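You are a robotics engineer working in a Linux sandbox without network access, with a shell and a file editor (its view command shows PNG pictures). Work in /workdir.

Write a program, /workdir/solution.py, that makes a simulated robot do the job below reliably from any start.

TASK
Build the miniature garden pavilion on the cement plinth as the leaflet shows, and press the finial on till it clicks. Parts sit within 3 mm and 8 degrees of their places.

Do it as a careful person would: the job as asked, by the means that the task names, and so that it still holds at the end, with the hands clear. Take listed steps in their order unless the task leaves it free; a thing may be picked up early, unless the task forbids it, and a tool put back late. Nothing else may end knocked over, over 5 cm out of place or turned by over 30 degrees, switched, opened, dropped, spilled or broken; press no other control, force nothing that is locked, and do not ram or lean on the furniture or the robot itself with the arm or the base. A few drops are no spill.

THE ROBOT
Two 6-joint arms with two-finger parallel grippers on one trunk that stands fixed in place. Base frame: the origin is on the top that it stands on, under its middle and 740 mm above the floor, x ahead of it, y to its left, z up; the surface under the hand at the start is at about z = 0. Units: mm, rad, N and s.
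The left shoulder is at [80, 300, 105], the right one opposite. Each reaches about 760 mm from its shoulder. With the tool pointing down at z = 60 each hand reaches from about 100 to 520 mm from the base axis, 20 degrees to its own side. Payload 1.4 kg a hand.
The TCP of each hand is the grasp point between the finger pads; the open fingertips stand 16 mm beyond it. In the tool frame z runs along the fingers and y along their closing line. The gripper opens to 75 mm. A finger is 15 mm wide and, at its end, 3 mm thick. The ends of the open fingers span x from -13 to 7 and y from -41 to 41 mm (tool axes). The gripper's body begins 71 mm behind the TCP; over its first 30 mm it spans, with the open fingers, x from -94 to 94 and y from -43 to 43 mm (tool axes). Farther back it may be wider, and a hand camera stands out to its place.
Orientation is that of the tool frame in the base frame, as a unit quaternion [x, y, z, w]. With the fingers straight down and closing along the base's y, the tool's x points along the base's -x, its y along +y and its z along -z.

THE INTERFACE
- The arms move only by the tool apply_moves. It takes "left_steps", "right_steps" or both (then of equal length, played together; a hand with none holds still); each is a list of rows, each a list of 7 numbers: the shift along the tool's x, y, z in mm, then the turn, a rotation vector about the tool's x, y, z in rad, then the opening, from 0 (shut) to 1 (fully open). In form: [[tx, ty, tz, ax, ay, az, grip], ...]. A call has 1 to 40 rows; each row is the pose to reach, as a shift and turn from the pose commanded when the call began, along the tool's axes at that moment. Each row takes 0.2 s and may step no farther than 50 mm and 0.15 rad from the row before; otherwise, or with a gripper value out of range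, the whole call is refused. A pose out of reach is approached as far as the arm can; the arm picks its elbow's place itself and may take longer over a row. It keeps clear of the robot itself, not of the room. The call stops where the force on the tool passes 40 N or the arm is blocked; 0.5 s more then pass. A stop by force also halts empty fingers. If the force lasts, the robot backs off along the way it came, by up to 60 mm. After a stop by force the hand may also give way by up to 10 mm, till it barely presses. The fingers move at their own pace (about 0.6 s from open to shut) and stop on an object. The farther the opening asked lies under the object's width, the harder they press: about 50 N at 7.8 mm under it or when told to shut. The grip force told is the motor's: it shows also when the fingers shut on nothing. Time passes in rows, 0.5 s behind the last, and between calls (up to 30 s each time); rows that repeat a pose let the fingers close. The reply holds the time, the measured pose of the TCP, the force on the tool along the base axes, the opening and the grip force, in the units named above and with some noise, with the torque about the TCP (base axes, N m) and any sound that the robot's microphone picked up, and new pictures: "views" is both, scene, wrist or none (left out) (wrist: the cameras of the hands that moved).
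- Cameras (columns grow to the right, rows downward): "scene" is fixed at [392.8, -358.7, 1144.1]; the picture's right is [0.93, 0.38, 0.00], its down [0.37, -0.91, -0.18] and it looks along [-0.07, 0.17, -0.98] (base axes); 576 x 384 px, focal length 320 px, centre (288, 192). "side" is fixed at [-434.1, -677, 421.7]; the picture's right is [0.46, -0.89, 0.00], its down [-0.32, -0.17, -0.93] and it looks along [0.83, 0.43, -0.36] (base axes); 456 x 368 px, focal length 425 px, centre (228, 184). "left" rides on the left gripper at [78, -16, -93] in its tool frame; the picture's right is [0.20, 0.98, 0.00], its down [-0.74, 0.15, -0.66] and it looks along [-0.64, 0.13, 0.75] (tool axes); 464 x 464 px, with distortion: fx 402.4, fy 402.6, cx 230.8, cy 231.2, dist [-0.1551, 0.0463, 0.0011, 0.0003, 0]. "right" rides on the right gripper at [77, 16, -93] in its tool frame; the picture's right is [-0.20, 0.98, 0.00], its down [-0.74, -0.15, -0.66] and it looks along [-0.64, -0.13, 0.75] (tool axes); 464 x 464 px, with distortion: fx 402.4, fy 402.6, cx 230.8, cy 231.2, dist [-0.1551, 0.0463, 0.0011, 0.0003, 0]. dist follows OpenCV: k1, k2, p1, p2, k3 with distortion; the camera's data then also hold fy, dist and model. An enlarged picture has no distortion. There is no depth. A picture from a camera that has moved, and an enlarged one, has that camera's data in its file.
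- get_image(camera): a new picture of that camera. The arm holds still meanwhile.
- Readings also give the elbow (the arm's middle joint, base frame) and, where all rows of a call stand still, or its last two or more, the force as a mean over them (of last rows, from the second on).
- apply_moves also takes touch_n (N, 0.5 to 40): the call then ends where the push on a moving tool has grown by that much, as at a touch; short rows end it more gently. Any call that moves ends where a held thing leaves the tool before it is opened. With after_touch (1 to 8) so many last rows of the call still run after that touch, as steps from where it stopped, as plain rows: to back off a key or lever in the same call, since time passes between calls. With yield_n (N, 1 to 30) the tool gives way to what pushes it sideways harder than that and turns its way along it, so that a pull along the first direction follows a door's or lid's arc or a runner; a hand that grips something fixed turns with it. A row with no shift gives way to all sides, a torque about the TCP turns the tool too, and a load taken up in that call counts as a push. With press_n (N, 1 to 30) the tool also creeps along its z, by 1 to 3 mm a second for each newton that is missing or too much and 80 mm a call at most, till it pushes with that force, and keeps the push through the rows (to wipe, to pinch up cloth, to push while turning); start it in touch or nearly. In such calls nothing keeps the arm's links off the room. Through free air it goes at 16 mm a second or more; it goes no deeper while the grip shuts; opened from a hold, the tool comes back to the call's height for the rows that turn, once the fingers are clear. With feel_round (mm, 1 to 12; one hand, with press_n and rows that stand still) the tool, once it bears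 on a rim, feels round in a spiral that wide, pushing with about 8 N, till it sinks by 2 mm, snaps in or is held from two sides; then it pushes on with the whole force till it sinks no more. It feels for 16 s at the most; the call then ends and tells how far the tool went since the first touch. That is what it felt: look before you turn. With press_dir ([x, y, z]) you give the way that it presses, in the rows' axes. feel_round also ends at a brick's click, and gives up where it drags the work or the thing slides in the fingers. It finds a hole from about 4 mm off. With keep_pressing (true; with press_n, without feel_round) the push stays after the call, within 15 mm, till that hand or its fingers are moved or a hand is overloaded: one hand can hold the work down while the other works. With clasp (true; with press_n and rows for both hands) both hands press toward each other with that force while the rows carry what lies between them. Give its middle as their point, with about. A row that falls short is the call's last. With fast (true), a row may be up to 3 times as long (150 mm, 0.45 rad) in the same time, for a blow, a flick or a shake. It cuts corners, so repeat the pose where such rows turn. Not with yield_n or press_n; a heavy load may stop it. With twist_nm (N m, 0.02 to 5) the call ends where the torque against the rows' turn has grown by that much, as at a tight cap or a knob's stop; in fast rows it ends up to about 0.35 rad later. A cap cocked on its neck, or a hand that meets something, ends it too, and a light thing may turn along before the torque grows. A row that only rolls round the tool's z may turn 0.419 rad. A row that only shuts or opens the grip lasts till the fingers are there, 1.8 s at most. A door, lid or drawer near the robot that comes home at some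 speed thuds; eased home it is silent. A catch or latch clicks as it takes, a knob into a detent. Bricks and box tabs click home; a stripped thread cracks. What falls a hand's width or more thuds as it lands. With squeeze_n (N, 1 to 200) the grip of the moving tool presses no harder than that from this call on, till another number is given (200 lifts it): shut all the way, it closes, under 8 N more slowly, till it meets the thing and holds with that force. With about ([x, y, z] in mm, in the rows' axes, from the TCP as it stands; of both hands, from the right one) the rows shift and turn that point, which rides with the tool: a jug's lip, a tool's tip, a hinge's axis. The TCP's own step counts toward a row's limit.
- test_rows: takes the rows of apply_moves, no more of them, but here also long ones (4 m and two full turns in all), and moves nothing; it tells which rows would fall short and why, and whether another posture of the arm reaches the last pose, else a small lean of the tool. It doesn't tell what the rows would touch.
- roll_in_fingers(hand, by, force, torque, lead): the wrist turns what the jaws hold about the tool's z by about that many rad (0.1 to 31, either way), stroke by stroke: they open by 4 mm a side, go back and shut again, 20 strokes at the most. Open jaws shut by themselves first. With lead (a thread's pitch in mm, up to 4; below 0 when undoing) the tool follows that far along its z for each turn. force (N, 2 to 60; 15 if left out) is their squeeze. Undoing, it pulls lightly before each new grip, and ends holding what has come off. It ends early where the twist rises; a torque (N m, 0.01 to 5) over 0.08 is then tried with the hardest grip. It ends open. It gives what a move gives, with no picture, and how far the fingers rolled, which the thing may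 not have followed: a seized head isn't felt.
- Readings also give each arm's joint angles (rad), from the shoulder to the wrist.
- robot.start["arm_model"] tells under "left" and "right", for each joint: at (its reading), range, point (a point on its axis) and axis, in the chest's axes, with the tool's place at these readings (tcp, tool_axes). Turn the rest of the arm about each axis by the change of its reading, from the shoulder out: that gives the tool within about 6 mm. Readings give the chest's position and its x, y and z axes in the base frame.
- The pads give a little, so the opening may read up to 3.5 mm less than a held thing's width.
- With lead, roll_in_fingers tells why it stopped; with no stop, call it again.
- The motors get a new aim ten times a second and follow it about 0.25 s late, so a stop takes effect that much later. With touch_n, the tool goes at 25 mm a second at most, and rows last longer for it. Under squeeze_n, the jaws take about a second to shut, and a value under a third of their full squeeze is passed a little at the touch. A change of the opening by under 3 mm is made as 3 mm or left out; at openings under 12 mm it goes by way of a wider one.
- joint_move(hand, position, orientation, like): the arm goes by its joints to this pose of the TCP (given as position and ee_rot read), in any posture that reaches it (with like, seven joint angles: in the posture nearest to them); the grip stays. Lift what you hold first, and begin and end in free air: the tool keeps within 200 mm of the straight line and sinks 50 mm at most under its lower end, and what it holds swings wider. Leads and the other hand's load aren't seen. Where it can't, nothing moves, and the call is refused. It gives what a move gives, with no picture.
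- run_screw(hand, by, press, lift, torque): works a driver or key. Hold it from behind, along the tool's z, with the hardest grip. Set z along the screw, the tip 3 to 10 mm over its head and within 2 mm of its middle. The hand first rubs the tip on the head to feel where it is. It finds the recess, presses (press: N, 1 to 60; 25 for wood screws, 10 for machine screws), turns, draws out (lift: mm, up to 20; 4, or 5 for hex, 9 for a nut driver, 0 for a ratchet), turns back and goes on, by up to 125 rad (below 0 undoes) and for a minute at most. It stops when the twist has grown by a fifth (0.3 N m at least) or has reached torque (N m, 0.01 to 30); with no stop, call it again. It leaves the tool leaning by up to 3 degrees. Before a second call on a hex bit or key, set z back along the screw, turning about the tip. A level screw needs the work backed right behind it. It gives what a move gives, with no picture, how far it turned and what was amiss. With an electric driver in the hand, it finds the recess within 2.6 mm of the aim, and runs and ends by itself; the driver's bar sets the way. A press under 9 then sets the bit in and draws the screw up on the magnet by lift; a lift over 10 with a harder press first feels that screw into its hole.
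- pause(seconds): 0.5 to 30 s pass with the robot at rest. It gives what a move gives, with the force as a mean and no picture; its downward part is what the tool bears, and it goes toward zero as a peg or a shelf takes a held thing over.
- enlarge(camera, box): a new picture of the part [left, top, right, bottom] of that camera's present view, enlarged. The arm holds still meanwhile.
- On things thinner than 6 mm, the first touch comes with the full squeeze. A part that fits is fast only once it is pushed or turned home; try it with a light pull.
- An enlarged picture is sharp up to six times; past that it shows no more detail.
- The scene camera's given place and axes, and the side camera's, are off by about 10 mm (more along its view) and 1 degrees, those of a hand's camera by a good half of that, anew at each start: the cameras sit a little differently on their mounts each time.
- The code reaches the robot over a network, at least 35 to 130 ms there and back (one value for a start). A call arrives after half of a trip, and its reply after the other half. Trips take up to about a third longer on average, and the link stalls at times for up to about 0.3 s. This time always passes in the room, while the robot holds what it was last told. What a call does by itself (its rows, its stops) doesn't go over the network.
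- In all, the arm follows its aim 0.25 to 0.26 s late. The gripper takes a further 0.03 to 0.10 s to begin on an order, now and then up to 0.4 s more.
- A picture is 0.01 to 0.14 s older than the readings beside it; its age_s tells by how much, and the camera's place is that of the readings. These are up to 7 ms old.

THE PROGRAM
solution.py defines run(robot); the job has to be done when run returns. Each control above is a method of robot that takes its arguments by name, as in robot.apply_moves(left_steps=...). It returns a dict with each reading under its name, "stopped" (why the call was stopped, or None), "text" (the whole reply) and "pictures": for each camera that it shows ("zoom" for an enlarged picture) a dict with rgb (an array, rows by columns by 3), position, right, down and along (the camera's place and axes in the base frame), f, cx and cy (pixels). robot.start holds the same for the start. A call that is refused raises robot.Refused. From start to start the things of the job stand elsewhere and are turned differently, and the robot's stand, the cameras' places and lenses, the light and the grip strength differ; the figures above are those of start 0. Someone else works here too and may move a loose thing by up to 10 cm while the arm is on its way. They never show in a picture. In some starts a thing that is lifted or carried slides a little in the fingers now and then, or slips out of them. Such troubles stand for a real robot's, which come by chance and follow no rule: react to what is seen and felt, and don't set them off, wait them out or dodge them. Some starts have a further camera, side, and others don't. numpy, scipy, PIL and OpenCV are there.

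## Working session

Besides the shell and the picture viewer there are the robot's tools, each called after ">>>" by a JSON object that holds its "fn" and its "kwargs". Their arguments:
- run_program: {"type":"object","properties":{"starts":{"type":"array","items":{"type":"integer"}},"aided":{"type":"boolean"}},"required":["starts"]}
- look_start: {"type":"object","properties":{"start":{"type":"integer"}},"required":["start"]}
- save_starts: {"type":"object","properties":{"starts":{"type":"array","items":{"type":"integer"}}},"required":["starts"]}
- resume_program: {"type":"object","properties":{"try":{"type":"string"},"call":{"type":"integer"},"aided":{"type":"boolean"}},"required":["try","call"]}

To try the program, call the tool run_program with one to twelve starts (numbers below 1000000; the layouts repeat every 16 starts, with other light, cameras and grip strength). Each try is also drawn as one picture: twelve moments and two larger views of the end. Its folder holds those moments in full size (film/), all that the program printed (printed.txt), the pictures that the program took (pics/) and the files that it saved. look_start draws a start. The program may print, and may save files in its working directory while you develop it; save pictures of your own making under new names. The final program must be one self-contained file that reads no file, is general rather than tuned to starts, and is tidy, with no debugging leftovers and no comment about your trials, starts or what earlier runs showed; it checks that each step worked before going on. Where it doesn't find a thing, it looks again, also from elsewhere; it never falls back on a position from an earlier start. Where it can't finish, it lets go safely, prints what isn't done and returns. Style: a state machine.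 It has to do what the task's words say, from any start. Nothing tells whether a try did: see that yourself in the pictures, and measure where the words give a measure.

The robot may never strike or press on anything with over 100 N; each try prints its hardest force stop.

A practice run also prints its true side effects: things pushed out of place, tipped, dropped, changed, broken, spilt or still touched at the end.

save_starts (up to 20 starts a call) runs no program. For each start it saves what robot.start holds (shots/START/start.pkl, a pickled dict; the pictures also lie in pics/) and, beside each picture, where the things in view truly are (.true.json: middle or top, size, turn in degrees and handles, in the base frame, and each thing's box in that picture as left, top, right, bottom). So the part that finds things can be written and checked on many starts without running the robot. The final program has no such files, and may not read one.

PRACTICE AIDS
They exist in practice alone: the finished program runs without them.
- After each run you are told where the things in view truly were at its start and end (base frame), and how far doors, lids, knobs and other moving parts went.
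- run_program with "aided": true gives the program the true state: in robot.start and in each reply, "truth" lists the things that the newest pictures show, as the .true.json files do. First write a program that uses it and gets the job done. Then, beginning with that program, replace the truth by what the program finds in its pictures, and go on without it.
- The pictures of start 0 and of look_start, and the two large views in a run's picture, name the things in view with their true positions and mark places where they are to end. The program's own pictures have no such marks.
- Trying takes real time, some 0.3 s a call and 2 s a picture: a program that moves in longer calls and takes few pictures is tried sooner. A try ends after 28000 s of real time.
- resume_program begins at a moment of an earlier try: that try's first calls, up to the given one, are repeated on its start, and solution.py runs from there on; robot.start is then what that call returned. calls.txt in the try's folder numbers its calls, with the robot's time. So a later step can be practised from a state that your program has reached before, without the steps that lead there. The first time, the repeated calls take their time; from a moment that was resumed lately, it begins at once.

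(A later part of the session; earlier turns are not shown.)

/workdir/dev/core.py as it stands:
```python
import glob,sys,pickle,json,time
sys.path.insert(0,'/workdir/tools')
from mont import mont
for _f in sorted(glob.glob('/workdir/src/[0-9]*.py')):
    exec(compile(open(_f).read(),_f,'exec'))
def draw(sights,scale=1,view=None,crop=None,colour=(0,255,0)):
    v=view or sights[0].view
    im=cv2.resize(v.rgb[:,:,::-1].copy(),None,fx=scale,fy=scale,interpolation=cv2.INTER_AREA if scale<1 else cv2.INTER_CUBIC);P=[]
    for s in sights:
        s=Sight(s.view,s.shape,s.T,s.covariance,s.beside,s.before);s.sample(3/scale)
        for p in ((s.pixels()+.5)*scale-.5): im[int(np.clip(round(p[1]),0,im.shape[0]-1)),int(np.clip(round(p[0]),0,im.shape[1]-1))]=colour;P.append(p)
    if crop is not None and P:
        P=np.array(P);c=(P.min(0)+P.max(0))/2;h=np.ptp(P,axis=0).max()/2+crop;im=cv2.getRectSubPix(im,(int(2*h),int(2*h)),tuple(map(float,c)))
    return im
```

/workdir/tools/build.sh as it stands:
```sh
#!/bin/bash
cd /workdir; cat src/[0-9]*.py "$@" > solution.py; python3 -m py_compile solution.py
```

```bash
cd /workdir && cat dev/spy.py; cat dev/ck.py; cat tools/log.sh
```

```text
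# ---- development only: logs, overlays, checkpoints ----
import re,pickle,time,traceback,os,glob
_LOG=open('dev.txt','w');_N=[0];_T0=time.time();_SEEN=[];_U=[0];_C=[0];_LAST=[None];_SIGHTS=[]
def _say(*a): __import__("builtins").print(f'{time.time()-_T0:4.0f}',*a,file=_LOG,flush=True)
def _r(v,n=1): return ' '.join(f'{x:.{n}f}' for x in np.ravel(v)).join('()')
def _g(d): return _r(np.r_[d[:3],d[3:]/DEG])
def _wrap(cls,name,after=None,before=None):
    if not hasattr(cls,name): return
    f=getattr(cls,name)
    def g(s,*a,**k):
        c=before(s,*a,**k) if before else None
        r=f(s,*a,**k)
        if after: after(s,r,c,*a,**k)
        return r
    g.__name__=name;setattr(cls,name,g)
def _flush():
    if not _SEEN: return
    v=_SEEN[0][0].view;k=1.5 if v.size[0]<500 else 1;im=cv2.resize(v.rgb[:,:,::-1].copy(),None,fx=k,fy=k,interpolation=cv2.INTER_CUBIC)
    for s,col in _SEEN:
        s=Sight(s.view,s.shape,s.T,s.covariance,s.beside,s.before)
        if s.sample(3/k):
            p=np.clip(np.round((s.pixels()+.5)*k-.5),0,np.array(im.shape[1::-1])-1).astype(int);im[p[:,1],p[:,0]]=col
    cv2.imwrite(f'v{v.n:03d}.jpg',im,[1,88]);_SEEN.clear()
def _mark(s,col):
    if _SEEN and _SEEN[0][0].view is not s.view: _flush()
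    _SEEN.append((s,col))
def _vinit(s,r,c,*a):
    _N[0]+=1;s.n=_N[0]
    if _KEEP and s.size[0]<600: cv2.imwrite(f'r{s.n:03d}.jpg',s.rgb[:,:,::-1],[1,97,cv2.IMWRITE_JPEG_SAMPLING_FACTOR,cv2.IMWRITE_JPEG_SAMPLING_FACTOR_444])
_KEEP=True
_wrap(View,'__init__',_vinit)
def _pic(a,v,c,*x,**k):
    d=gap(a.chain.forward(c),a.chain.forward(a.q))
    if length(d[:3])>.8: _say('     picture moved',_g(d))
    v.arm=dict(side=a.side,q=a.q,aim=a.aim,held=a.held and a.held.kind.name,mount=a.told_mount,F=a.reply[a.side+'_contact_force'],gap=a.gap)
_wrap(Arm,'picture',_pic,lambda a,*x,**k:a.q)
def _srch(s,r,c,*a): _LAST[0]=s
_wrap(Sight,'search',_srch)
def _note(name,s,ok): _SIGHTS.append(dict(name=name,ok=ok,n=s.view.n,f=s.view.f,centre=s.view.centre,T=s.T,expected=s.expected,cov=s.covariance,beside=list(s.beside),before=list(s.before),merit=s.merit,camera=s.view.camera.T,info=s.information,pull=s.pull,arm=getattr(s.view,'arm',None)))
def _took(w,r,c,f,s):
    name=getattr(getattr(f,'kind',0),'name','fingers');_note(name,s,True)
    _mark(s,(0,255,0));_say(f'    v{s.view.n}',name,f'm{s.merit:.2f} n{len(s.points)} s{s.strain:.0f}',_g(gap(s.expected,s.T)))
_wrap(World,'take_in',_took)
def _obs(w,r,c,t,v,*a):
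    if r is not True and _LAST[0] is not c: s=_LAST[0];_note(t.kind.name,s,False);_mark(s,(255,0,255));_say(f'    v{v.n}',t.kind.name,r,f'm{s.merit:.2f} n{len(s.points)}',_r(s.shares(t.kind.colour),2))
_wrap(World,'observe',_obs,lambda w,t,v,*a:_LAST[0])
_wrap(World,'find',lambda w,r,c,t,v,*a,**k:_say('   find',t.kind.name,r,_r(t.middle) if r else '',f'yaw {yaw_of(t.T)/DEG:.0f} lean {lean_of(t.T)/DEG:.0f}' if r else ''))
def _registry():
    R={}
    for n,k in globals().items():
        if isinstance(k,Kind):
            R[n]=k;R[n+'.shape']=k.shape
            for i,g in enumerate(grasps_of(k)): R[f'{n}.g{i}']=g
        elif isinstance(k,Colour): R[n]=k
    for i,g in enumerate(BULB_GRASPS): R[f'bulb{i}']=g
    for i,p in enumerate(p for s in LEAFLET_STEPS for p in s): R[f'place{i}']=p
    return R
_REG=_registry();_IDS={id(v):k for k,v in _REG.items()}
class _P(pickle.Pickler):
    def persistent_id(s,o):
        if isinstance(o,_Robot): return 'robot'
        if isinstance(o,View): return 'none'
        if isinstance(o,type) and o.__module__==Job.__module__: return 'class:'+o.__name__
        return _IDS.get(id(o))
    def reducer_override(s,o):
        if not isinstance(o,type) and type(o).__module__==Job.__module__ and hasattr(o,'__dict__') and not callable(o):
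            import copyreg
            return copyreg._reconstructor,(type(o),object,None),{k:({a:b for a,b in v.items() if a!='pictures'} if k=='reply' else v) for k,v in o.__dict__.items()}
        return NotImplemented
class _Un(pickle.Unpickler):
    def persistent_load(s,p): return s.robot if p=='robot' else None if p=='none' else globals()[p[6:]] if p.startswith('class:') else _REG.get(p)
def _state(n):
    def f(s,*a):
        _say(f'[{n}] t={max(x.reply["t"] for x in s.world.arms):.0f} call={_C[0]}')
        if n in _STATES:
            with open(f'ck{_C[0]:04d}_{n}.pkl','wb') as o: _P(o).dump((s,_N[0],s.robot.first,s.world.top()))
    return f
_STATES='trace fold_arms survey sweep calibrate choose pick bring set_down check press recover put_away report hook pull judge_plinth'.split()
for _n in _STATES: _wrap(Job,_n,None,_state(_n))
def _chosen(s,r,c):
    e=s.errand
    if e and r.__name__ in('pick','bring','set_down'): _say('  errand',e.part.kind.name,e.arm.side,'tilt',e.grasp.tilt,'hold',_r(carry(e.grasp.T,PAD)),'cost',round(e.cost,1),'drop',e.drop,'place',_r(e.place.T[:3,3]) if e.place else None)
_wrap(Job,'choose',_chosen)
def _jp(s,r,c):
    e=s.errand
    if s.origin is not None: _say('  plinth',_g(gap(s.origin,s.world.plinth.T@PLINTH_MIDDLE)),'goal',s.stand is not None and _g(gap(s.origin,s.stand)),e and (e.arm.side,_r(e.socket),_r(e.way@s.origin[:3,:3]),round(lean_of(e.pick)/DEG)))
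_wrap(Job,'judge_plinth',_jp)
_wrap(Job,'post_watcher',lambda s,r,c:_say('  watcher',s.watcher and _r(s.watcher.camera.T[:3,3]-s.errand.part.middle,0),'own',_r(s.errand.arm.camera.T[:3,3]-s.errand.part.middle,0)))
_wrap(Arm,'lean',lambda a,r,c,p,f:_say('     lean',_r(f),'lag',_r((a.aim-a.q)/DEG),'tool',_r(a.tool.T[:3,3]),_F(a)))
_wrap(Arm,'strive',lambda a,r,c,g:_say('     strive',_r(a.tool_at(g)[:3,3]-a.tool.T[:3,3]),_F(a)))
_print=print
def print(*a,**k):
    _print(*a,**k)
    if not k: _say('>>',*a)
_wrap(Job,'calibrate',lambda s,r,c:_say('  offsets',_r(s.errand.arm.joints.terms/DEG,2),'stand',_g(gap(np.eye(4),s.errand.arm.stand.local)),'hand',_g(gap(np.eye(4),s.errand.arm.hand.local)),'mount',_g(gap(s.errand.arm.told_mount,s.errand.arm.camera.local))))
def _F(arm): return 'F'+_r(arm.reply[arm.side+'_contact_force'])
def _where(n): return lambda s,r,c:_say(f'  {n} ->{r.__name__} call={_C[0]}',_g(gap(s.over_rim(0),s.errand.part.T)),_F(s.errand.arm),f'runups {_U[0]-c} aim {_r(s.aim.offset@s.over_rim(0)[:2,:2])}' if n=='hover' else '')
for _n in 'hover dip seek sink'.split(): _wrap(Job,_n,_where(_n),lambda s:_U[0])
def _ru(a,r,c,goal,*x): _U[0]+=1;_say('     runup',_r((a.q-goal)/DEG,2),_r(a.tool.T[:3,3]-a.tool_at(goal)[:3,3]))
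_wrap(Arm,'run_up',_ru)
_wrap(Job,'reach',lambda s,r,c:_say('  around',_g(s.pad_offset()),'runups',_U[0]-c),lambda s:_U[0])
_wrap(Job,'check',lambda s,r,c:_say('  checked',_g(gap(s.errand.place.T,s.errand.part.local)),'at',_r(s.errand.part.middle)))
_wrap(Arm,'grip',lambda a,r,c,o,*x:_say('  grip',o,a.gap))
class _Robot:
    def __init__(s,r): s.r=r;s.start=r.start;s.first=r.start;s.Refused=r.Refused
    def __getattr__(s,n):
        f=getattr(s.r,n)
        def g(**k):
            r=f(**k);_C[0]+=1
            extra={a:b for a,b in r.items() if a not in s.start and a not in('truth','taken','stopped','stops so far') and not a.endswith(('mean force',)) and not any(w in a for w in('joints allow','of its own','stopped in'))}
            if re.search('sound|click|thud|hear',r.get('text','')): _say('  SOUND',[l for l in r['text'].split('\n') if re.search('sound|click|thud|hear',l)])
            if n!='test_rows' and (r.get('stopped') or extra): _say('  !!',n,r.get('stopped'),extra)
            return r
        return g
def _dump():
    for s in _SIGHTS:
        for k in 'beside','before': s[k]=[(_IDS.get(id(a)) or (a.solids if isinstance(a,Shape) else (a.centres,a.radius)),T,h) for a,T,h in s[k]]
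    pickle.dump(_SIGHTS,open('sights.pkl','wb'))
def _resumed(robot):
    """The job of the checkpoint named in /workdir/resume.txt, and the state to go on with."""
    name=open('/workdir/resume.txt').read().strip();u=_Un(open(name,'rb'));u.robot=robot
    job,_N[0],robot.first,top=u.load();robot.start=robot.first;_C[0]=int(name.split('ck')[-1][:4]);state=name.split('ck')[-1][5:-4]
    job.world.top=lambda:top;_IDS[id(job.world.top)]='none'
    new=Job(robot)
    for a,b in [(job.world.scene,new.world.scene)]+[(a.camera,b.camera) for a,b in zip(job.world.arms,new.world.arms)]: a.cast=b.cast
    for a,b in [(job,new),(job.world,new.world),*zip(job.world.arms,new.world.arms)]:
        for k,v in b.__dict__.items(): a.__dict__.setdefault(k,v)
    return job,state
def run(robot):
    spy=_Robot(robot)
    if robot.start['t']>0:
        job,state=_resumed(spy)
        job.fold_arms=(lambda:_probe(job)) if '_probe' in globals() else getattr(job,state);_IDS[id(job.fold_arms)]='none'
    else: job=Job(spy);pickle.dump({k:v for k,v in robot.start.items() if k!='pictures'},open('start.pkl','wb'))
    try: job.run()
    except Exception: _say(traceback.format_exc());raise
    finally: _flush();_dump();_say('END',_C[0],'calls',job.tries,'tries')
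from core import *
import os,types,re
def load(path):
    """offline: the job of a checkpoint"""
    src=open('/workdir/dev/spy.py').read().replace("open('dev.txt','w')","sys.stdout")
    import core
    g=vars(core)
    if '_Un' not in g: exec(src,g);g['_KEEP']=False
    path=glob.glob('/workdir/runs/'+path+'*')[0]
    robot=types.SimpleNamespace(Refused=KeyError)
    u=g['_Un'](open(path,'rb'));u.robot=robot
    job,n,first,top=u.load();robot.start=robot.first=first;job.world.top=lambda:top
    for c in [job.world.scene]+[a.camera for a in job.world.arms]: c.__dict__.setdefault('cast',np.zeros(2))
    for a in job.world.arms: a.__dict__.setdefault('adrift',False)
    return job
#!/bin/bash
# brief log of a run: tools/log.sh RUN [from-pattern]
f=$(ls -d /workdir/runs/$1* | tail -1); grep -vE "^ *[0-9]+     v[0-9]+ .* m[0-9.]+ n[0-9]+ s|runup \(|picture moved|None .{1,2}hardest press of base[^,]*$|None \{.stops so far.: [0-9]+\}|\[(bring|pick|check|choose)\]|  grip [1-9]" $f/dev.txt | sed -n "/${2:-offsets}/,\$p" | sed "s|  *| |g" | cut -c1-${3:-170}
```

```bash
cd /workdir && tools/build.sh dev/spy.py && cat src/45_arm.py src/70_plan.py
```

```text
# ----------------------------------------------------------------------------
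# Driving an arm whose joints are soft, stick, and stand off their readings.
# ----------------------------------------------------------------------------

class Trouble(Exception):
    """A step did not go as it should."""


class Joints(Frame):
    """The tool's pose as the joints give it. What is learnt is how far each joint stands from its reading:
    by a fixed angle, by its give under load, and by its backlash."""
    USUAL = np.array([[0, 0, 0, 0, 0, 0], [0, 0.04, 0.04, 0.4, 0.4, 0.4], [-0.12, -0.06, -0.06, -0.06, -0.06, -0.06]]) * DEG
    DOUBT = np.array([[1, 1.5, 1.5, 2, 2, 2], [0, 0.05, 0.05, 0.25, 0.25, 0.25], [0.12, 0.08, 0.08, 0.1, 0.1, 0.1]]) * DEG

    def __init__(self, belief, parent, chain):
        super().__init__(belief, parent, np.eye(4), np.diag(self.DOUBT.ravel() ** 2))
        self.chain, self.terms = chain, self.USUAL
        self.read(*np.zeros((3, 6)))

    def read(self, q, drive, push):
        """drive: which way each motor pulls, from -1 to 1; push: its torque beyond weight and friction, in N m."""
        self.q, self.push, self.causes = q, push, np.array([np.ones(6), self.chain.weight(q) - push, drive])
        self.change(np.zeros(self.terms.size))

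    def change(self, by):
        self.terms = self.terms + by.reshape(self.terms.shape)
        self.offsets = (self.terms * self.causes).sum(0)
        self.local = self.chain.forward(self.q + self.offsets)

    def own_rates(self):
        J = adjoint(pose(self.local[:3, :3].T)) @ self.chain.jacobian(self.q + self.offsets)
        return np.hstack([J * cause for cause in self.causes])


class Arm:
    HOME = np.array([0, -56, 140, -52, 90, 0]) * DEG
    FRICTION = np.array([0.35, 0.85, 1.2, 0.8, 0.7, 0.5]) * DEG
    STIFFNESS = np.array([100, 85, 85, 15, 15, 15]) * 1000.0
    FOLD = np.array([0, 0, 1, 1, 0, 0]) * DEG
    SLACK = spread(0.5, 0.12)

    def __init__(self, robot, belief, side, sounds):
        self.robot, self.side, self.camera_side = robot, side, 1 if side == "right" else -1
        self.chain = Chain(robot.start, side)
        about_base = adjoint(pose(p=self.chain.base))
        self.stand = Frame(belief, None, np.eye(4), about_base @ spread((1, 1, 2), (0.9, 0.9, 0.3)) @ about_base.T)
        self.joints = Joints(belief, self.stand, self.chain)
        self.hand = Frame(belief, self.joints, np.eye(4), spread(2, 0.5))
        self.tool = Frame(belief, self.hand, np.eye(4), self.SLACK)
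        self.aim, self.opening, self.held = np.array(robot.start[side + "_joint angles"])[JOINTS], FULL_GAP, None
        self.skew, self.sounds, self.adrift = np.zeros(3), sounds, False
        self.note(robot.start)
        self.forget_lag()
        self.told_mount = inverse(self.chain.forward(self.q)) @ told_pose(robot.start["pictures"][side])
        self.camera = Camera(belief, self.tool, self.told_mount, spread((2.5, 3.5, 7), 0.3), robot.start["pictures"][side])

    @property
    def q(self):
        return self.joints.q

    def read(self, T):
        """Takes a new reading of the tool's pose; what was known of its slack fades as the joints move."""
        q = self.chain.solve(T)
        lag = self.aim - q
        push = np.sign(lag) * np.maximum(np.abs(lag) - 1.4 * self.FRICTION, 0) * self.STIFFNESS / 1000
        moved = np.abs(q - self.q).max() / DEG + 10 * np.abs(push - self.joints.push).max()
        self.tool.fade(np.exp(-moved / 50 - 0.15 * min(moved, 1)), self.SLACK)
        self.joints.read(q, np.clip(lag / self.FRICTION, -1, 1), push)

    def listen(self, reply):
        self.sounds += re.findall("snap|click|pop", str(reply.get("heard")))

    def note(self, reply):
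        self.reply, self.gap = reply, reply[self.side + "_finger_gap"]
        self.listen(reply)
        by_joints = self.chain.forward(np.array(reply[self.side + "_joint angles"])[JOINTS])[:3, :3]
        told = Rotation.from_quat(reply[self.side + "_ee_rot"]).as_matrix()
        self.read(pose(nearest_rotation(by_joints + told), reply[self.side + "_position"] + self.skew))

    def solve(self, T):
        """The joint readings at which the tool truly has the pose T."""
        return self.chain.solve(inverse(self.stand.T) @ T @ inverse(self.hand.local @ self.tool.local)) - self.joints.offsets

    def tool_at(self, q):
        return self.stand.T @ self.chain.forward(q + self.joints.offsets) @ (self.hand.local @ self.tool.local)

    def bones(self, q):
        return carry(self.stand.T, self.chain.bones(q + self.joints.offsets))

    def balls(self, q):
        """Points that fill the arm and its hand, to within 45 mm."""
        hand = np.array([(x, y, z) for x, z in ((0, -10), (-60, -65), (0, -75)) for y in (-40, 40)] + [(75, 0, -100)])
        return np.concatenate([self.bones(q), carry(self.tool_at(q), hand)], -2)

    def load(self):
        """Points on what the hand holds, in its tool's frame."""
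        return self.held and carry(self.held.local, np.vstack([self.held.shape.corners[::3], self.held.shape.skin[::4]]))

    def covers(self):
        """(shape, pose) of the hand and the arm, as they hide things from the other hand's camera."""
        return [(gripper_shape(round(self.gap)), self.tool.T), (Balls(np.vstack([self.bones(self.q), self.camera.T[:3, 3]]), 40), np.eye(4))]

    def picture(self, point=None, radius=np.inf):
        """A view from the hand's camera, of a ball or of all that it sees; enlarging takes the distortion out.
        The camera's place tells the tool's pose best, and skew keeps the other readings in line with it."""
        seen = Z if point is None else carry(inverse(self.camera.T), point)
        reply = self.robot.enlarge(camera=self.side, box=box_around(self.robot.start["pictures"][self.side], seen, radius))
        self.listen(reply)
        picture = reply["pictures"]["zoom"]
        T = told_pose(picture) @ inverse(self.told_mount)
        self.skew = self.skew + 0.7 * np.clip((T - self.chain.forward(self.q))[:3, 3], -3, 3)
        self.read(T)
        return View(picture, self.camera)

    def rows(self, aims):
        """Joint aims as the robot takes them: as steps from the present aim."""
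        origin = self.chain.forward(self.aim)
        return {self.side + "_steps": [[*gap(origin, T).tolist(), self.opening / FULL_GAP] for T in self.chain.forward(aims)]}

    def leeway(self, q):
        """Asks the robot by how many degrees, up to 5, elbow and wrist could fold beyond a posture."""
        aims = np.vstack([np.linspace(self.aim, q, 11)[1:], q + np.arange(1, 6)[:, None] * self.FOLD])
        short = re.search(r"short: row ([\d, ]+)", self.robot.test_rows(**self.rows(aims))["text"])
        barred = [int(row) - 10 for row in re.findall(r"\d+", short[1])] if short else []
        return min([max(degrees - 1, 0) for degrees in barred if degrees >= 0], default=5)

    def play(self, aims):
        """Sends joint aims, one a row; returns why the robot stopped, or None."""
        aims = np.vstack([self.aim, aims])
        tools, rows = self.chain.forward(aims), []
        for k in range(1, len(aims)):
            step = gap(tools[k - 1], tools[k])
            rows += list(np.linspace(aims[k - 1], aims[k], int(max(length(step[:3]) / 45, length(step[3:]) / 0.135)) + 2)[1:])
        for first in range(0, len(rows), 40):
            batch = np.array(rows[first:first + 40])
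            reply = self.robot.apply_moves(**self.rows(batch))
            short = next((reply[key] for key in reply if key.startswith(self.side + " hand out of reach")), None)
            stopped, self.adrift = reply["stopped"] or short, self.adrift or bool(short)
            self.aim = np.array(reply[self.side + "_joint angles"])[JOINTS] if stopped else batch[-1]
            self.note(reply)
            if stopped:
                return stopped

    def play_through(self, aims):
        stopped = self.play(aims)
        if stopped:
            raise Trouble(f"the {self.side} arm was stopped: {stopped}")

    def lead(self, path, pace):
        """Aims for a joint path at pace mm a row, each ahead of its joint by as much as that is known to lag;
        and which way each joint moves last, or 0 if that is hardly at all."""
        path = np.vstack([self.q, path])
        steps = np.maximum(np.linalg.norm(np.diff(self.chain.forward(path)[:, :3, 3], axis=0), axis=1),
                           np.abs(np.diff(path, axis=0)).max(1) * 400)
        marks = np.r_[0, np.cumsum(steps + 1e-6)]
        at = np.linspace(0, marks[-1], int(marks[-1] / pace) + 2)
        path = np.stack([np.interp(at, marks, joint) for joint in path.T], 1)
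        aims, ways, run = [], np.zeros(6), np.zeros(6)
        for before, q in zip(path, path[1:]):
            now = np.where(np.abs(q - before) > 0.04 * DEG, np.sign(q - before), ways)
            ways, run = now, np.where(now == ways, run, 0) + np.abs(q - before)
            aims.append(q + (self.lag[1] * (1 + ways) + self.lag[-1] * (1 - ways)) / 2)
        return aims, ways * (run > 0.6 * DEG)

    def move(self, path, pace=40.0, rest=2):
        """Follows a joint path; if it rests for some rows at the end, it learns how far the joints lag."""
        aims, ways = self.lead(path, pace)
        self.play_through(aims + aims[-1:] * rest)
        for way, lag in self.lag.items() if rest else ():
            lag += 0.4 * (ways == way) * np.clip(self.aim - self.q - lag, -0.8 * DEG, 0.8 * DEG)

    def run_up(self, goal):
        """Comes to a posture with all joints from the same side each time, so that their lag repeats and is learnt."""
        J = self.chain.jacobian(goal)[:3]
        backs = np.array([(a, -1.3, b, c, d, 1) for a in (-0.7, 0.7) for b in (-1, 1) for c in (-1, 1) for d in (-1, 1)]) * DEG
        shifts = backs @ J.T
        back = backs[(np.linalg.norm(shifts[:, :2], axis=1) + 3 * np.maximum(7 - shifts[:, 2], 0)).argmin()]
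        aims, aim = self.lead([goal + back], 6)[0], goal + np.where(back < 0, self.lag[1], self.lag[-1])
        self.play_through(aims + aims[-1:] * 3 + [aim + back * part for part in (0.75, 0.5, 0.25, 0, 0, 0, 0, 0)])
        for lag in self.lag.values():
            lag += 0.4 * np.clip(goal - self.q, -0.8 * DEG, 0.8 * DEG)

    def jump(self, q):
        """Goes to a posture by the robot's own means, which also sets its aim for certain."""
        T = self.chain.forward(q)
        self.note(self.robot.joint_move(hand=self.side, position=T[:3, 3].tolist(), like=np.insert(q, 2, 0).tolist(),
                                        orientation=Rotation.from_matrix(T[:3, :3]).as_quat().tolist()))
        self.aim, self.adrift = q, False

    def anchor(self):
        """In free air: sets the robot's aim anew if it may have come apart from the one that is kept here."""
        if self.adrift or (np.abs(self.aim - self.q) > self.FRICTION + 2.2 * DEG).any():
            self.jump(self.q)
            self.forget_lag()

    def forget_lag(self):
        self.lag = {1: self.FRICTION.copy(), -1: -self.FRICTION}

    def lean(self, point, force):
        """How far the aim has to lie beyond the joints for the tool to put this force on a point."""
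        return force @ self.chain.jacobian(self.q + self.joints.offsets, point)[:3] / self.STIFFNESS

    def strive(self, goal):
        """One step toward a posture against a load: the aim moves on by most of what is missing."""
        return self.play(self.aim + 0.8 * (goal - self.q) * np.array([[1 / 3], [2 / 3], [1], [1]]))

    def relax(self):
        """Eases the aim back to where the arm is, so that it neither pushes nor moves when the fingers open."""
        for _ in range(8):
            beyond = (np.abs(self.aim - self.q) - self.FRICTION).max() / DEG
            if beyond < 1.5 or self.play(np.linspace(self.aim, (self.aim + self.q) / 2, int(beyond) + 2)[1:]):
                break
        self.play(np.linspace(self.aim, self.q + (self.lag[1] + self.lag[-1]) / 2, 3)[1:])

    def grip(self, opening):
        self.opening = opening
        self.play([self.aim] * 3)


# ----------------------------------------------------------------------------
# Choosing the hand and the grasp that take a part to its place.
# ----------------------------------------------------------------------------

PICK_PLAY, PUT_PLAY = 22, 11
LEEWAY_COSTS = np.inf, np.inf, 3, 1.5, 0.5, 0


class Errand:
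    """One pick and one put. pick: the tool's pose in the part's frame; put: the part's pose at the end.
    place: None for a stop on the table top. drop: how far the part is left to slide down by itself."""

    def __init__(self, cost, arm, part, grasp, pick, put, place=None, drop=0.0):
        self.cost, self.arm, self.part, self.grasp, self.place, self.drop = cost, arm, part, grasp, place, drop
        self.pick, self.put = inverse(part.T) @ pick, put @ inverse(grasp.T)


def pick_costs(world, arm, part):
    """For each grasp: what it costs to take the part by it, and the tool's pose for that.
    Close to the arm's own base, the robot is asked what it allows."""
    grasps = grasps_of(part.kind)
    if world.held(part):
        costs = np.where((grasps == nearest_grasp(part)) & (arm.held is part), 4.0, np.inf)
        return costs, np.array([part.T @ grasp.T for grasp in grasps])
    room = world.room(arm)
    room.cramped[0] = 36
    costs, tools = grasp_costs(arm, room, part.kind, part.T, grasps, part.sunk + 4, PICK_PLAY)
    for k in np.flatnonzero(np.isfinite(costs)):
        q = arm.solve(tools[k])
        if room.measure(arm, q, FULL_GAP)[1][0] < 16:
            costs[k] += LEEWAY_COSTS[arm.leeway(q)]
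    return costs + [grasp.cost for grasp in grasps], tools


def nearest_grasp(part):
    """The grasp that is most like the way in which a held part sits in the fingers."""
    pads = pose(p=PAD)
    return min(grasps_of(part.kind), key=lambda grasp: length(gap(pads, part.local @ grasp.T @ pads) * [1, 1, 1, 40, 40, 40]))


def put_costs(world, arm, place, built=()):
    """For each grasp: what it costs to put a part in this place, the tool's pose there and the drop that is left."""
    options = []
    for drop in (0, 15, 30, 45, 60) if place.depth > 50 else (0, 4) if place.depth > 10 else (0,):
        T = shifted(world.seat(place), Z * drop)
        room = world.room(arm, extra=[(place.kind.shape, T)] + [(other.kind.shape, world.seat(other)) for other in built])
        costs, tools = grasp_costs(arm, room, place.kind, T, grasps_of(place.kind), place.depth + 5 - drop, PUT_PLAY)
        options.append((costs + drop / 20 + 0.3 * (drop > 0), tools, np.full(len(costs), drop)))
    best = np.argmin([costs for costs, _, _ in options], 0)
    return [np.array(each)[best, np.arange(len(best))] for each in zip(*options)]


def hardest_first(world, places):
    """The place that would be hardest to reach once the others are filled."""
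    def cost(place):
        others = [other for other in places if other is not place]
        return min(np.min(put_costs(world, arm, place, others)[0] + [grasp.cost for grasp in grasps_of(place.kind)]) for arm in world.arms)

    return max(places, key=cost) if len(places) > 1 else places[0]


def dislike(arm, grasps, shunned):
    """What each grasp costs for being like those that have failed."""
    return np.array([sum(3 / (1 + abs(grasp.tilt - other.tilt) / 10) for hand, other in shunned if hand is arm) for grasp in grasps])


def plan_press(world, place, finial, shunned):
    """The best errand that takes the finial on its pin by the bulb, where the fingers can't slide down it."""
    errands = []
    for arm in world.arms:
        costs, tools = grasp_costs(arm, world.room(arm), FINIAL, finial.T, BULB_GRASPS, 4, PICK_PLAY)
        costs += dislike(arm, BULB_GRASPS, shunned) + [grasp.cost for grasp in BULB_GRASPS]
        errands += [Errand(cost, arm, finial, grasp, tool, tool, place) for cost, grasp, tool in zip(costs, BULB_GRASPS, tools)]
    return cheapest(errands)


def cheapest(errands):
    return min((errand for errand in errands if np.isfinite(errand.cost)), key=lambda errand: errand.cost, default=None)


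def plan(world, place, parts, shunned):
    """The best errand that brings one of these parts to the place, or at least nearer to it; None if there is none."""
    grasps = grasps_of(place.kind)
    puts = {arm: put_costs(world, arm, place) for arm in world.arms}
    picks = {(arm, part): pick_costs(world, arm, part) for arm in world.arms for part in parts}
    errands = []
    for (arm, part), (costs, tools) in picks.items():
        costs += dislike(arm, grasps, shunned) * (2 if world.held(part) else 1)
        k = np.argmin(costs + puts[arm][0])
        errands.append(Errand(costs[k] + puts[arm][0][k], arm, part, grasps[k], tools[k], puts[arm][1][k], place, puts[arm][2][k]))
    best = min(errands, key=lambda errand: errand.cost)
    part = min(parts, key=lambda part: min(picks[arm, part][0].min() for arm in world.arms))
    if best.cost > 13:
        errands += stopovers(world, part, {arm: picks[arm, part] for arm in world.arms}, puts)
    return cheapest(errands) or (plan_set_down(world, part) if world.held(part) else None)


def plan_set_down(world, part):
    """The best errand that gets a held part onto the top, in whatever way."""
    return cheapest(stopovers(world, part, {arm: pick_costs(world, arm, part) for arm in world.arms}, {}))


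def stopovers(world, part, picks, puts):
    """Errands that set a part down on the top where it can be taken anew, by either hand, as puts need it.
    Without puts it may also be set down as it hangs from upright fingers."""
    kind, grasps, random = part.kind, grasps_of(part.kind), np.random.default_rng(0)
    rests = kind.rests + ([] if puts else [kind.shape.resting(tool_axes(0, 0) @ part.local[:3, :3])])
    rooms = {arm: world.room(arm, without=[part]) for arm in world.arms}
    ring = at_height(np.vstack([circle(kind.shape.radius * k + 15) for k in (0, 0.5, 1)]), 6)

    def best_grasp(T, costs, play):
        options = []
        for arm in world.arms:
            some = [k for k in np.argsort(costs[arm])[:12] if np.isfinite(costs[arm][k])]
            there, tools = grasp_costs(arm, rooms[arm], kind, T, grasps[some], 4, play)
            options += [(costs[arm][k] + cost, arm, k, tool) for k, cost, tool in zip(some, there, tools)]
        return min(options, key=lambda option: option[0], default=(np.inf,))

    errands, onward_costs = [], {arm: puts[arm][0] + [grasp.cost for grasp in grasps] for arm in puts}
    for spot in random.uniform(*(world.top() + [[130], [-130]]), (500, 2)):
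        lying = random.integers(len(rests)) * (lean_of(part.T) > 0.5 or kind is FINIAL or not puts)
        T = flat_pose(*spot, 0, random.uniform(0, 2 * np.pi)) @ rests[lying]
        if len(errands) < 25 and rooms[world.arms[0]].freedom(ring + [*spot, 0], 0):
            onward = best_grasp(T, onward_costs, PICK_PLAY)[0] if puts else 0
            cost, *way = best_grasp(T, {arm: picks[arm][0] for arm in world.arms}, PUT_PLAY) if np.isfinite(onward) else (np.inf,)
            if np.isfinite(cost):
                arm, k, tool = way
                errands.append(Errand(cost + onward + 2 + 2 * (lying > 0) + 8 * (kind in (SCREEN, RAILING)), arm, part, grasps[k], picks[arm][1][k], tool))
    return errands
```

>>> {"fn": "run_program", "kwargs": {"starts": [81,83,94,84]}}

```text
start 81: the program ran to its end; ended at 1397 s after 925 calls; force stops 0; side effects: none; picture: runs/039_start81/film.png
truly, at the start (base frame, mm): cement plinth middle [190.0, -91.0, 15.0], turned -91.0 degrees; step block middle [353.0, -373.0, 10.0], turned 19.0 degrees; miniature table middle [296.0, 41.0, 19.0], turned -15.0 degrees; drum stool middle [644.0, -73.0, 13.0], turned 149.0 degrees; drum stool middle [539.0, -352.0, 13.0], turned -121.0 degrees; grooved post middle [218.0, 298.0, 56.0], turned -94.0 degrees; grooved post middle [214.0, 238.0, 56.0], turned -94.0 degrees; grooved post middle [210.0, 178.0, 56.0], turned -94.0 degrees; grooved post middle [206.0, 118.0, 56.0], turned -94.0 degrees; low railing middle [266.0, 260.0, 22.0], turned -94.0 degrees; low railing middle [258.0, 150.0, 22.0], turned -94.0 degrees; lattice screen middle [304.0, 202.0, 41.0], turned -94.0 degrees; beam frame middle [416.0, 309.0, 6.0], turned -165.0 degrees; large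 roof middle [427.0, -197.0, 32.0], turned 11.0 degrees; small roof middle [451.0, -358.0, 25.0], turned 10.0 degrees; finial middle [267.0, -324.0, 7.0], turned -25.0 degrees
truly, at the end (base frame, mm): cement plinth middle [190.0, -91.0, 15.0], turned -91.0 degrees; step block middle [117.0, -89.0, 17.0], turned -91.0 degrees; miniature table middle [208.0, -91.0, 37.0], turned -9.0 degrees; drum stool middle [189.0, -120.0, 31.0], turned -125.0 degrees; drum stool middle [192.0, -62.0, 31.0], turned -114.0 degrees; grooved post middle [254.0, -142.0, 68.0], turned 89.0 degrees; grooved post middle [156.0, -39.0, 68.0], turned 179.0 degrees; grooved post middle [256.0, -42.0, 68.0], turned 179.0 degrees; grooved post middle [154.0, -139.0, 68.0], turned -91.0 degrees; low railing middle [204.0, -141.0, 46.0], turned 178.0 degrees; low railing middle [206.0, -41.0, 46.0], turned 178.0 degrees; lattice screen middle [255.0, -91.0, 65.0], turned -91.0 degrees; beam frame middle [206.0, -91.0, 116.0], turned 89.0 degrees; large roof middle [206.0, -90.0, 146.0], turned 89.0 degrees; small roof middle [207.0, -89.0, 196.0], turned 89.0 degrees; finial middle [207.0, -89.0, 225.0], turned -125.0 degrees
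The step block is in its place.
The drum stool is in its place.
The drum stool is in its place.
The miniature table is in its place.
The grooved post is in its place.
The grooved post is in its place.
The grooved post is in its place.
The grooved post is in its place.
The lattice screen is in its place.
The low railing is in its place.
The low railing is in its place.
The beam frame is in its place.
The large roof is in its place.
The small roof is in its place.
reach: the fingers do not come to the finial
The finial is in its place.
The pavilion is built, and the finial has clicked on.

start 83: the program ran to its end; ended at 1468 s after 1096 calls; force stops 0; side effects: none; picture: runs/039_start83/film.png
truly, at the start (base frame, mm): cement plinth middle [302.0, 85.0, 15.0], turned -88.0 degrees; step block middle [464.0, 14.0, 10.0], turned 109.0 degrees; miniature table middle [353.0, -84.0, 19.0], turned -114.0 degrees; drum stool middle [119.0, -145.0, 13.0], turned 121.0 degrees; drum stool middle [250.0, -199.0, 13.0], turned -37.0 degrees; grooved post middle [194.0, 448.0, 56.0], turned -92.0 degrees; grooved post middle [191.0, 388.0, 56.0], turned -92.0 degrees; grooved post middle [189.0, 328.0, 56.0], turned -92.0 degrees; grooved post middle [187.0, 268.0, 56.0], turned -92.0 degrees; low railing middle [242.0, 412.0, 22.0], turned -92.0 degrees; low railing middle [238.0, 302.0, 22.0], turned -92.0 degrees; lattice screen middle [282.0, 355.0, 41.0], turned -92.0 degrees; beam frame middle [391.0, 264.0, 6.0], turned -90.0 degrees; large roof middle [499.0, -172.0, 32.0], turned 31.0 degrees; small roof middle [393.0, -402.0, 25.0], turned 146.0 degrees; finial middle [267.0, -100.0, 7.0], turned -83.0 degrees
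truly, at the end (base frame, mm): cement plinth middle [302.0, 85.0, 15.0], turned -88.0 degrees; step block middle [230.0, 83.0, 17.0], turned -89.0 degrees; miniature table middle [321.0, 86.0, 37.0], turned -104.0 degrees; drum stool middle [302.0, 113.0, 31.0], turned 170.0 degrees; drum stool middle [304.0, 56.0, 31.0], turned 1.0 degrees; grooved post middle [369.0, 37.0, 68.0], turned -178.0 degrees; grooved post middle [269.0, 34.0, 68.0], turned -178.0 degrees; grooved post middle [266.0, 134.0, 68.0], turned -178.0 degrees; grooved post middle [366.0, 137.0, 68.0], turned 2.0 degrees; low railing middle [319.0, 35.0, 46.0], turned -178.0 degrees; low railing middle [316.0, 135.0, 46.0], turned 2.0 degrees; lattice screen middle [367.0, 87.0, 65.0], turned 91.0 degrees; beam frame middle [318.0, 86.0, 116.0], turned 2.0 degrees; large roof middle [319.0, 86.0, 146.0], turned 92.0 degrees; small roof middle [319.0, 86.0, 196.0], turned -88.0 degrees; finial middle [319.0, 86.0, 225.0], turned -117.0 degrees
The step block is in its place.
The miniature table is in its place.
The drum stool is in its place.
The drum stool is in its place.
The grooved post is in its place.
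The grooved post is in its place.
The grooved post is in its place.
The grooved post is in its place.
The lattice screen is in its place.
The low railing is in its place.
The low railing is in its place.
The beam frame is in its place.
pick: the large roof is not where it was
The large roof is in its place.
The small roof is in its place.
reach: the fingers do not come to the finial
The finial is in its place.
The pavilion is built, and the finial has clicked on.

start 94: the program ran to its end; ended at 1394 s after 1307 calls; force stops 0; side effects: none; picture: runs/039_start94/film.png
truly, at the start (base frame, mm): cement plinth middle [469.0, -163.0, 15.0], turned 6.0 degrees; step block middle [303.0, -31.0, 10.0], turned -43.0 degrees; miniature table middle [312.0, -281.0, 19.0], turned 58.0 degrees; drum stool middle [230.0, -381.0, 13.0], turned 0.0 degrees; drum stool middle [347.0, -437.0, 13.0], turned 9.0 degrees; grooved post middle [141.0, 237.0, 56.0], turned -83.0 degrees; grooved post middle [149.0, 178.0, 56.0], turned -83.0 degrees; grooved post middle [156.0, 118.0, 56.0], turned -83.0 degrees; grooved post middle [163.0, 59.0, 56.0], turned -83.0 degrees; low railing middle [195.0, 209.0, 22.0], turned -83.0 degrees; low railing middle [209.0, 99.0, 22.0], turned -83.0 degrees; lattice screen middle [244.0, 159.0, 41.0], turned -83.0 degrees; beam frame middle [414.0, 139.0, 6.0], turned 70.0 degrees; large roof middle [562.0, -413.0, 32.0], turned -51.0 degrees; small roof middle [252.0, -134.0, 25.0], turned 5.0 degrees; leaflet middle [625.0, 294.0, 133.0], turned -93.0 degrees
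truly, at the end (base frame, mm): cement plinth middle [477.0, -165.0, 15.0], turned -14.0 degrees; step block middle [461.0, -235.0, 17.0], turned -14.0 degrees; miniature table middle [482.0, -146.0, 37.0], turned 54.0 degrees; drum stool middle [450.0, -156.0, 31.0], turned 10.0 degrees; drum stool middle [506.0, -170.0, 31.0], turned 31.0 degrees; grooved post middle [421.0, -186.0, 68.0], turned 166.0 degrees; grooved post middle [445.0, -89.0, 68.0], turned 166.0 degrees; grooved post middle [518.0, -211.0, 68.0], turned 166.0 degrees; grooved post middle [542.0, -113.0, 68.0], turned 166.0 degrees; low railing middle [433.0, -137.0, 46.0], turned -104.0 degrees; low railing middle [530.0, -162.0, 46.0], turned -104.0 degrees; lattice screen middle [494.0, -102.0, 65.0], turned 166.0 degrees; beam frame middle [482.0, -150.0, 116.0], turned 76.0 degrees; large roof middle [483.0, -149.0, 146.0], turned -14.0 degrees; small roof middle [483.0, -149.0, 196.0], turned -14.0 degrees; finial middle [483.0, -149.0, 225.0], turned -173.0 degrees
The step block is in its place.
The drum stool is in its place.
The drum stool is in its place.
The miniature table is in its place.
The grooved post is in its place.
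The grooved post is in its place.
The grooved post is in its place.
The grooved post is in its place.
The lattice screen is in its place.
The low railing is in its place.
The low railing is in its place.
The beam frame is in its place.
The large roof is in its place.
The small roof is in its place.
The finial is in its place.
The pavilion is built, and the finial has clicked on.

start 84: the program ran to its end; ended at 1397 s after 1185 calls; force stops 0; side effects: none; picture: runs/039_start84/film.png
truly, at the start (base frame, mm): cement plinth middle [283.0, -140.0, 15.0], turned -10.0 degrees; step block middle [170.0, -439.0, 10.0], turned 67.0 degrees; miniature table middle [490.0, -135.0, 19.0], turned -117.0 degrees; drum stool middle [548.0, -135.0, 13.0], turned 106.0 degrees; drum stool middle [588.0, -224.0, 13.0], turned 119.0 degrees; grooved post middle [178.0, 231.0, 56.0], turned -98.0 degrees; grooved post middle [169.0, 171.0, 56.0], turned -98.0 degrees; grooved post middle [161.0, 112.0, 56.0], turned -98.0 degrees; grooved post middle [152.0, 52.0, 56.0], turned -98.0 degrees; low railing middle [222.0, 189.0, 22.0], turned -98.0 degrees; low railing middle [207.0, 80.0, 22.0], turned -98.0 degrees; lattice screen middle [256.0, 128.0, 41.0], turned -98.0 degrees; beam frame middle [394.0, 159.0, 6.0], turned 81.0 degrees; large roof middle [325.0, -363.0, 32.0], turned -105.0 degrees; small roof middle [407.0, -534.0, 25.0], turned -158.0 degrees; finial middle [416.0, -206.0, 7.0], turned -64.0 degrees
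truly, at the end (base frame, mm): cement plinth middle [283.0, -140.0, 15.0], turned -10.0 degrees; step block middle [271.0, -210.0, 17.0], turned -10.0 degrees; miniature table middle [286.0, -121.0, 37.0], turned -105.0 degrees; drum stool middle [255.0, -134.0, 31.0], turned 179.0 degrees; drum stool middle [311.0, -144.0, 31.0], turned 146.0 degrees; grooved post middle [326.0, -183.0, 68.0], turned 170.0 degrees; grooved post middle [245.0, -68.0, 68.0], turned 170.0 degrees; grooved post middle [228.0, -166.0, 68.0], turned -100.0 degrees; grooved post middle [343.0, -85.0, 68.0], turned -100.0 degrees; low railing middle [236.0, -117.0, 46.0], turned -100.0 degrees; low railing middle [334.0, -134.0, 46.0], turned -99.0 degrees; lattice screen middle [294.0, -76.0, 65.0], turned 170.0 degrees; beam frame middle [285.0, -126.0, 116.0], turned -10.0 degrees; large roof middle [286.0, -126.0, 146.0], turned -10.0 degrees; small roof middle [286.0, -126.0, 196.0], turned -100.0 degrees; finial middle [286.0, -126.0, 225.0], turned -154.0 degrees
withdraw: the step block does not go into its place
The step block is in its place.
The drum stool is in its place.
The drum stool is in its place.
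The miniature table is in its place.
The grooved post is in its place.
The grooved post is in its place.
The grooved post is in its place.
The grooved post is in its place.
The lattice screen is in its place.
The low railing is in its place.
The low railing is in its place.
The beam frame is in its place.
The large roof is in its place.
The small roof is in its place.
The finial is in its place.
The pavilion is built, and the finial has clicked on.
```

```bash
cd /workdir && ls runs/039_start81 | grep -vE "^(v|r)[0-9]+.jpg|^ck" && ls runs/039_start81/film && cat runs/039_start81/printed.txt | tail -5; ls tools dev
```

```text
calls.txt
dev.txt
film
film.png
pics
printed.txt
sights.pkl
solution.py
start.pkl
00_0s.png
01_44s.png
02_81s.png
03_140s.png
04_226s.png
05_319s.png
06_512s.png
07_666s.png
08_825s.png
09_1022s.png
10_1193s.png
11_1397s.png
The large roof is in its place.
The small roof is in its place.
reach: the fingers do not come to the finial
The finial is in its place.
The pavilion is built, and the finial has clicked on.
dev:
a4.py
a5.py
a6.py
a_arm.py
a_arm2.py
a_arm3.py
arm13.pkl
ck.py
colours.pkl
core.py
fing.pkl
kin0.py
leaf.py
m2.py
m3.py
m4.py
m5.py
m6.py
m7.py
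m_plinth.py
meas.py
mock.py
mosaics.pkl
p1.py
p11.py
p12.py
p2.py
p20.py
p21.py
p23.py
p30.py
p31.py
pa.py
pics.py
plinthviews.pkl
r_step.py
r_stool.py
rackcams.pkl
refit.py
spy.py
sv.py
t1.py
t_65.py
t_67.py
t_apart.py
t_body.py
t_body2.py
t_body3.py
t_body4.py
t_cal.py
t_cast.py
t_cast2.py
t_chain.py
t_col.py
t_drag.py
t_edge.py
t_find.py
t_find2.py
t_find3.py
t_home.py
t_mount.py
t_p10.py
t_plan.py
t_post.py
t_pull.py
t_route.py
t_w.py
t_x.py
truth.py
vis0.py

tools:
build.sh
crop.py
ed.py
log.sh
mont.py
remosaic.py
sheet.py
```

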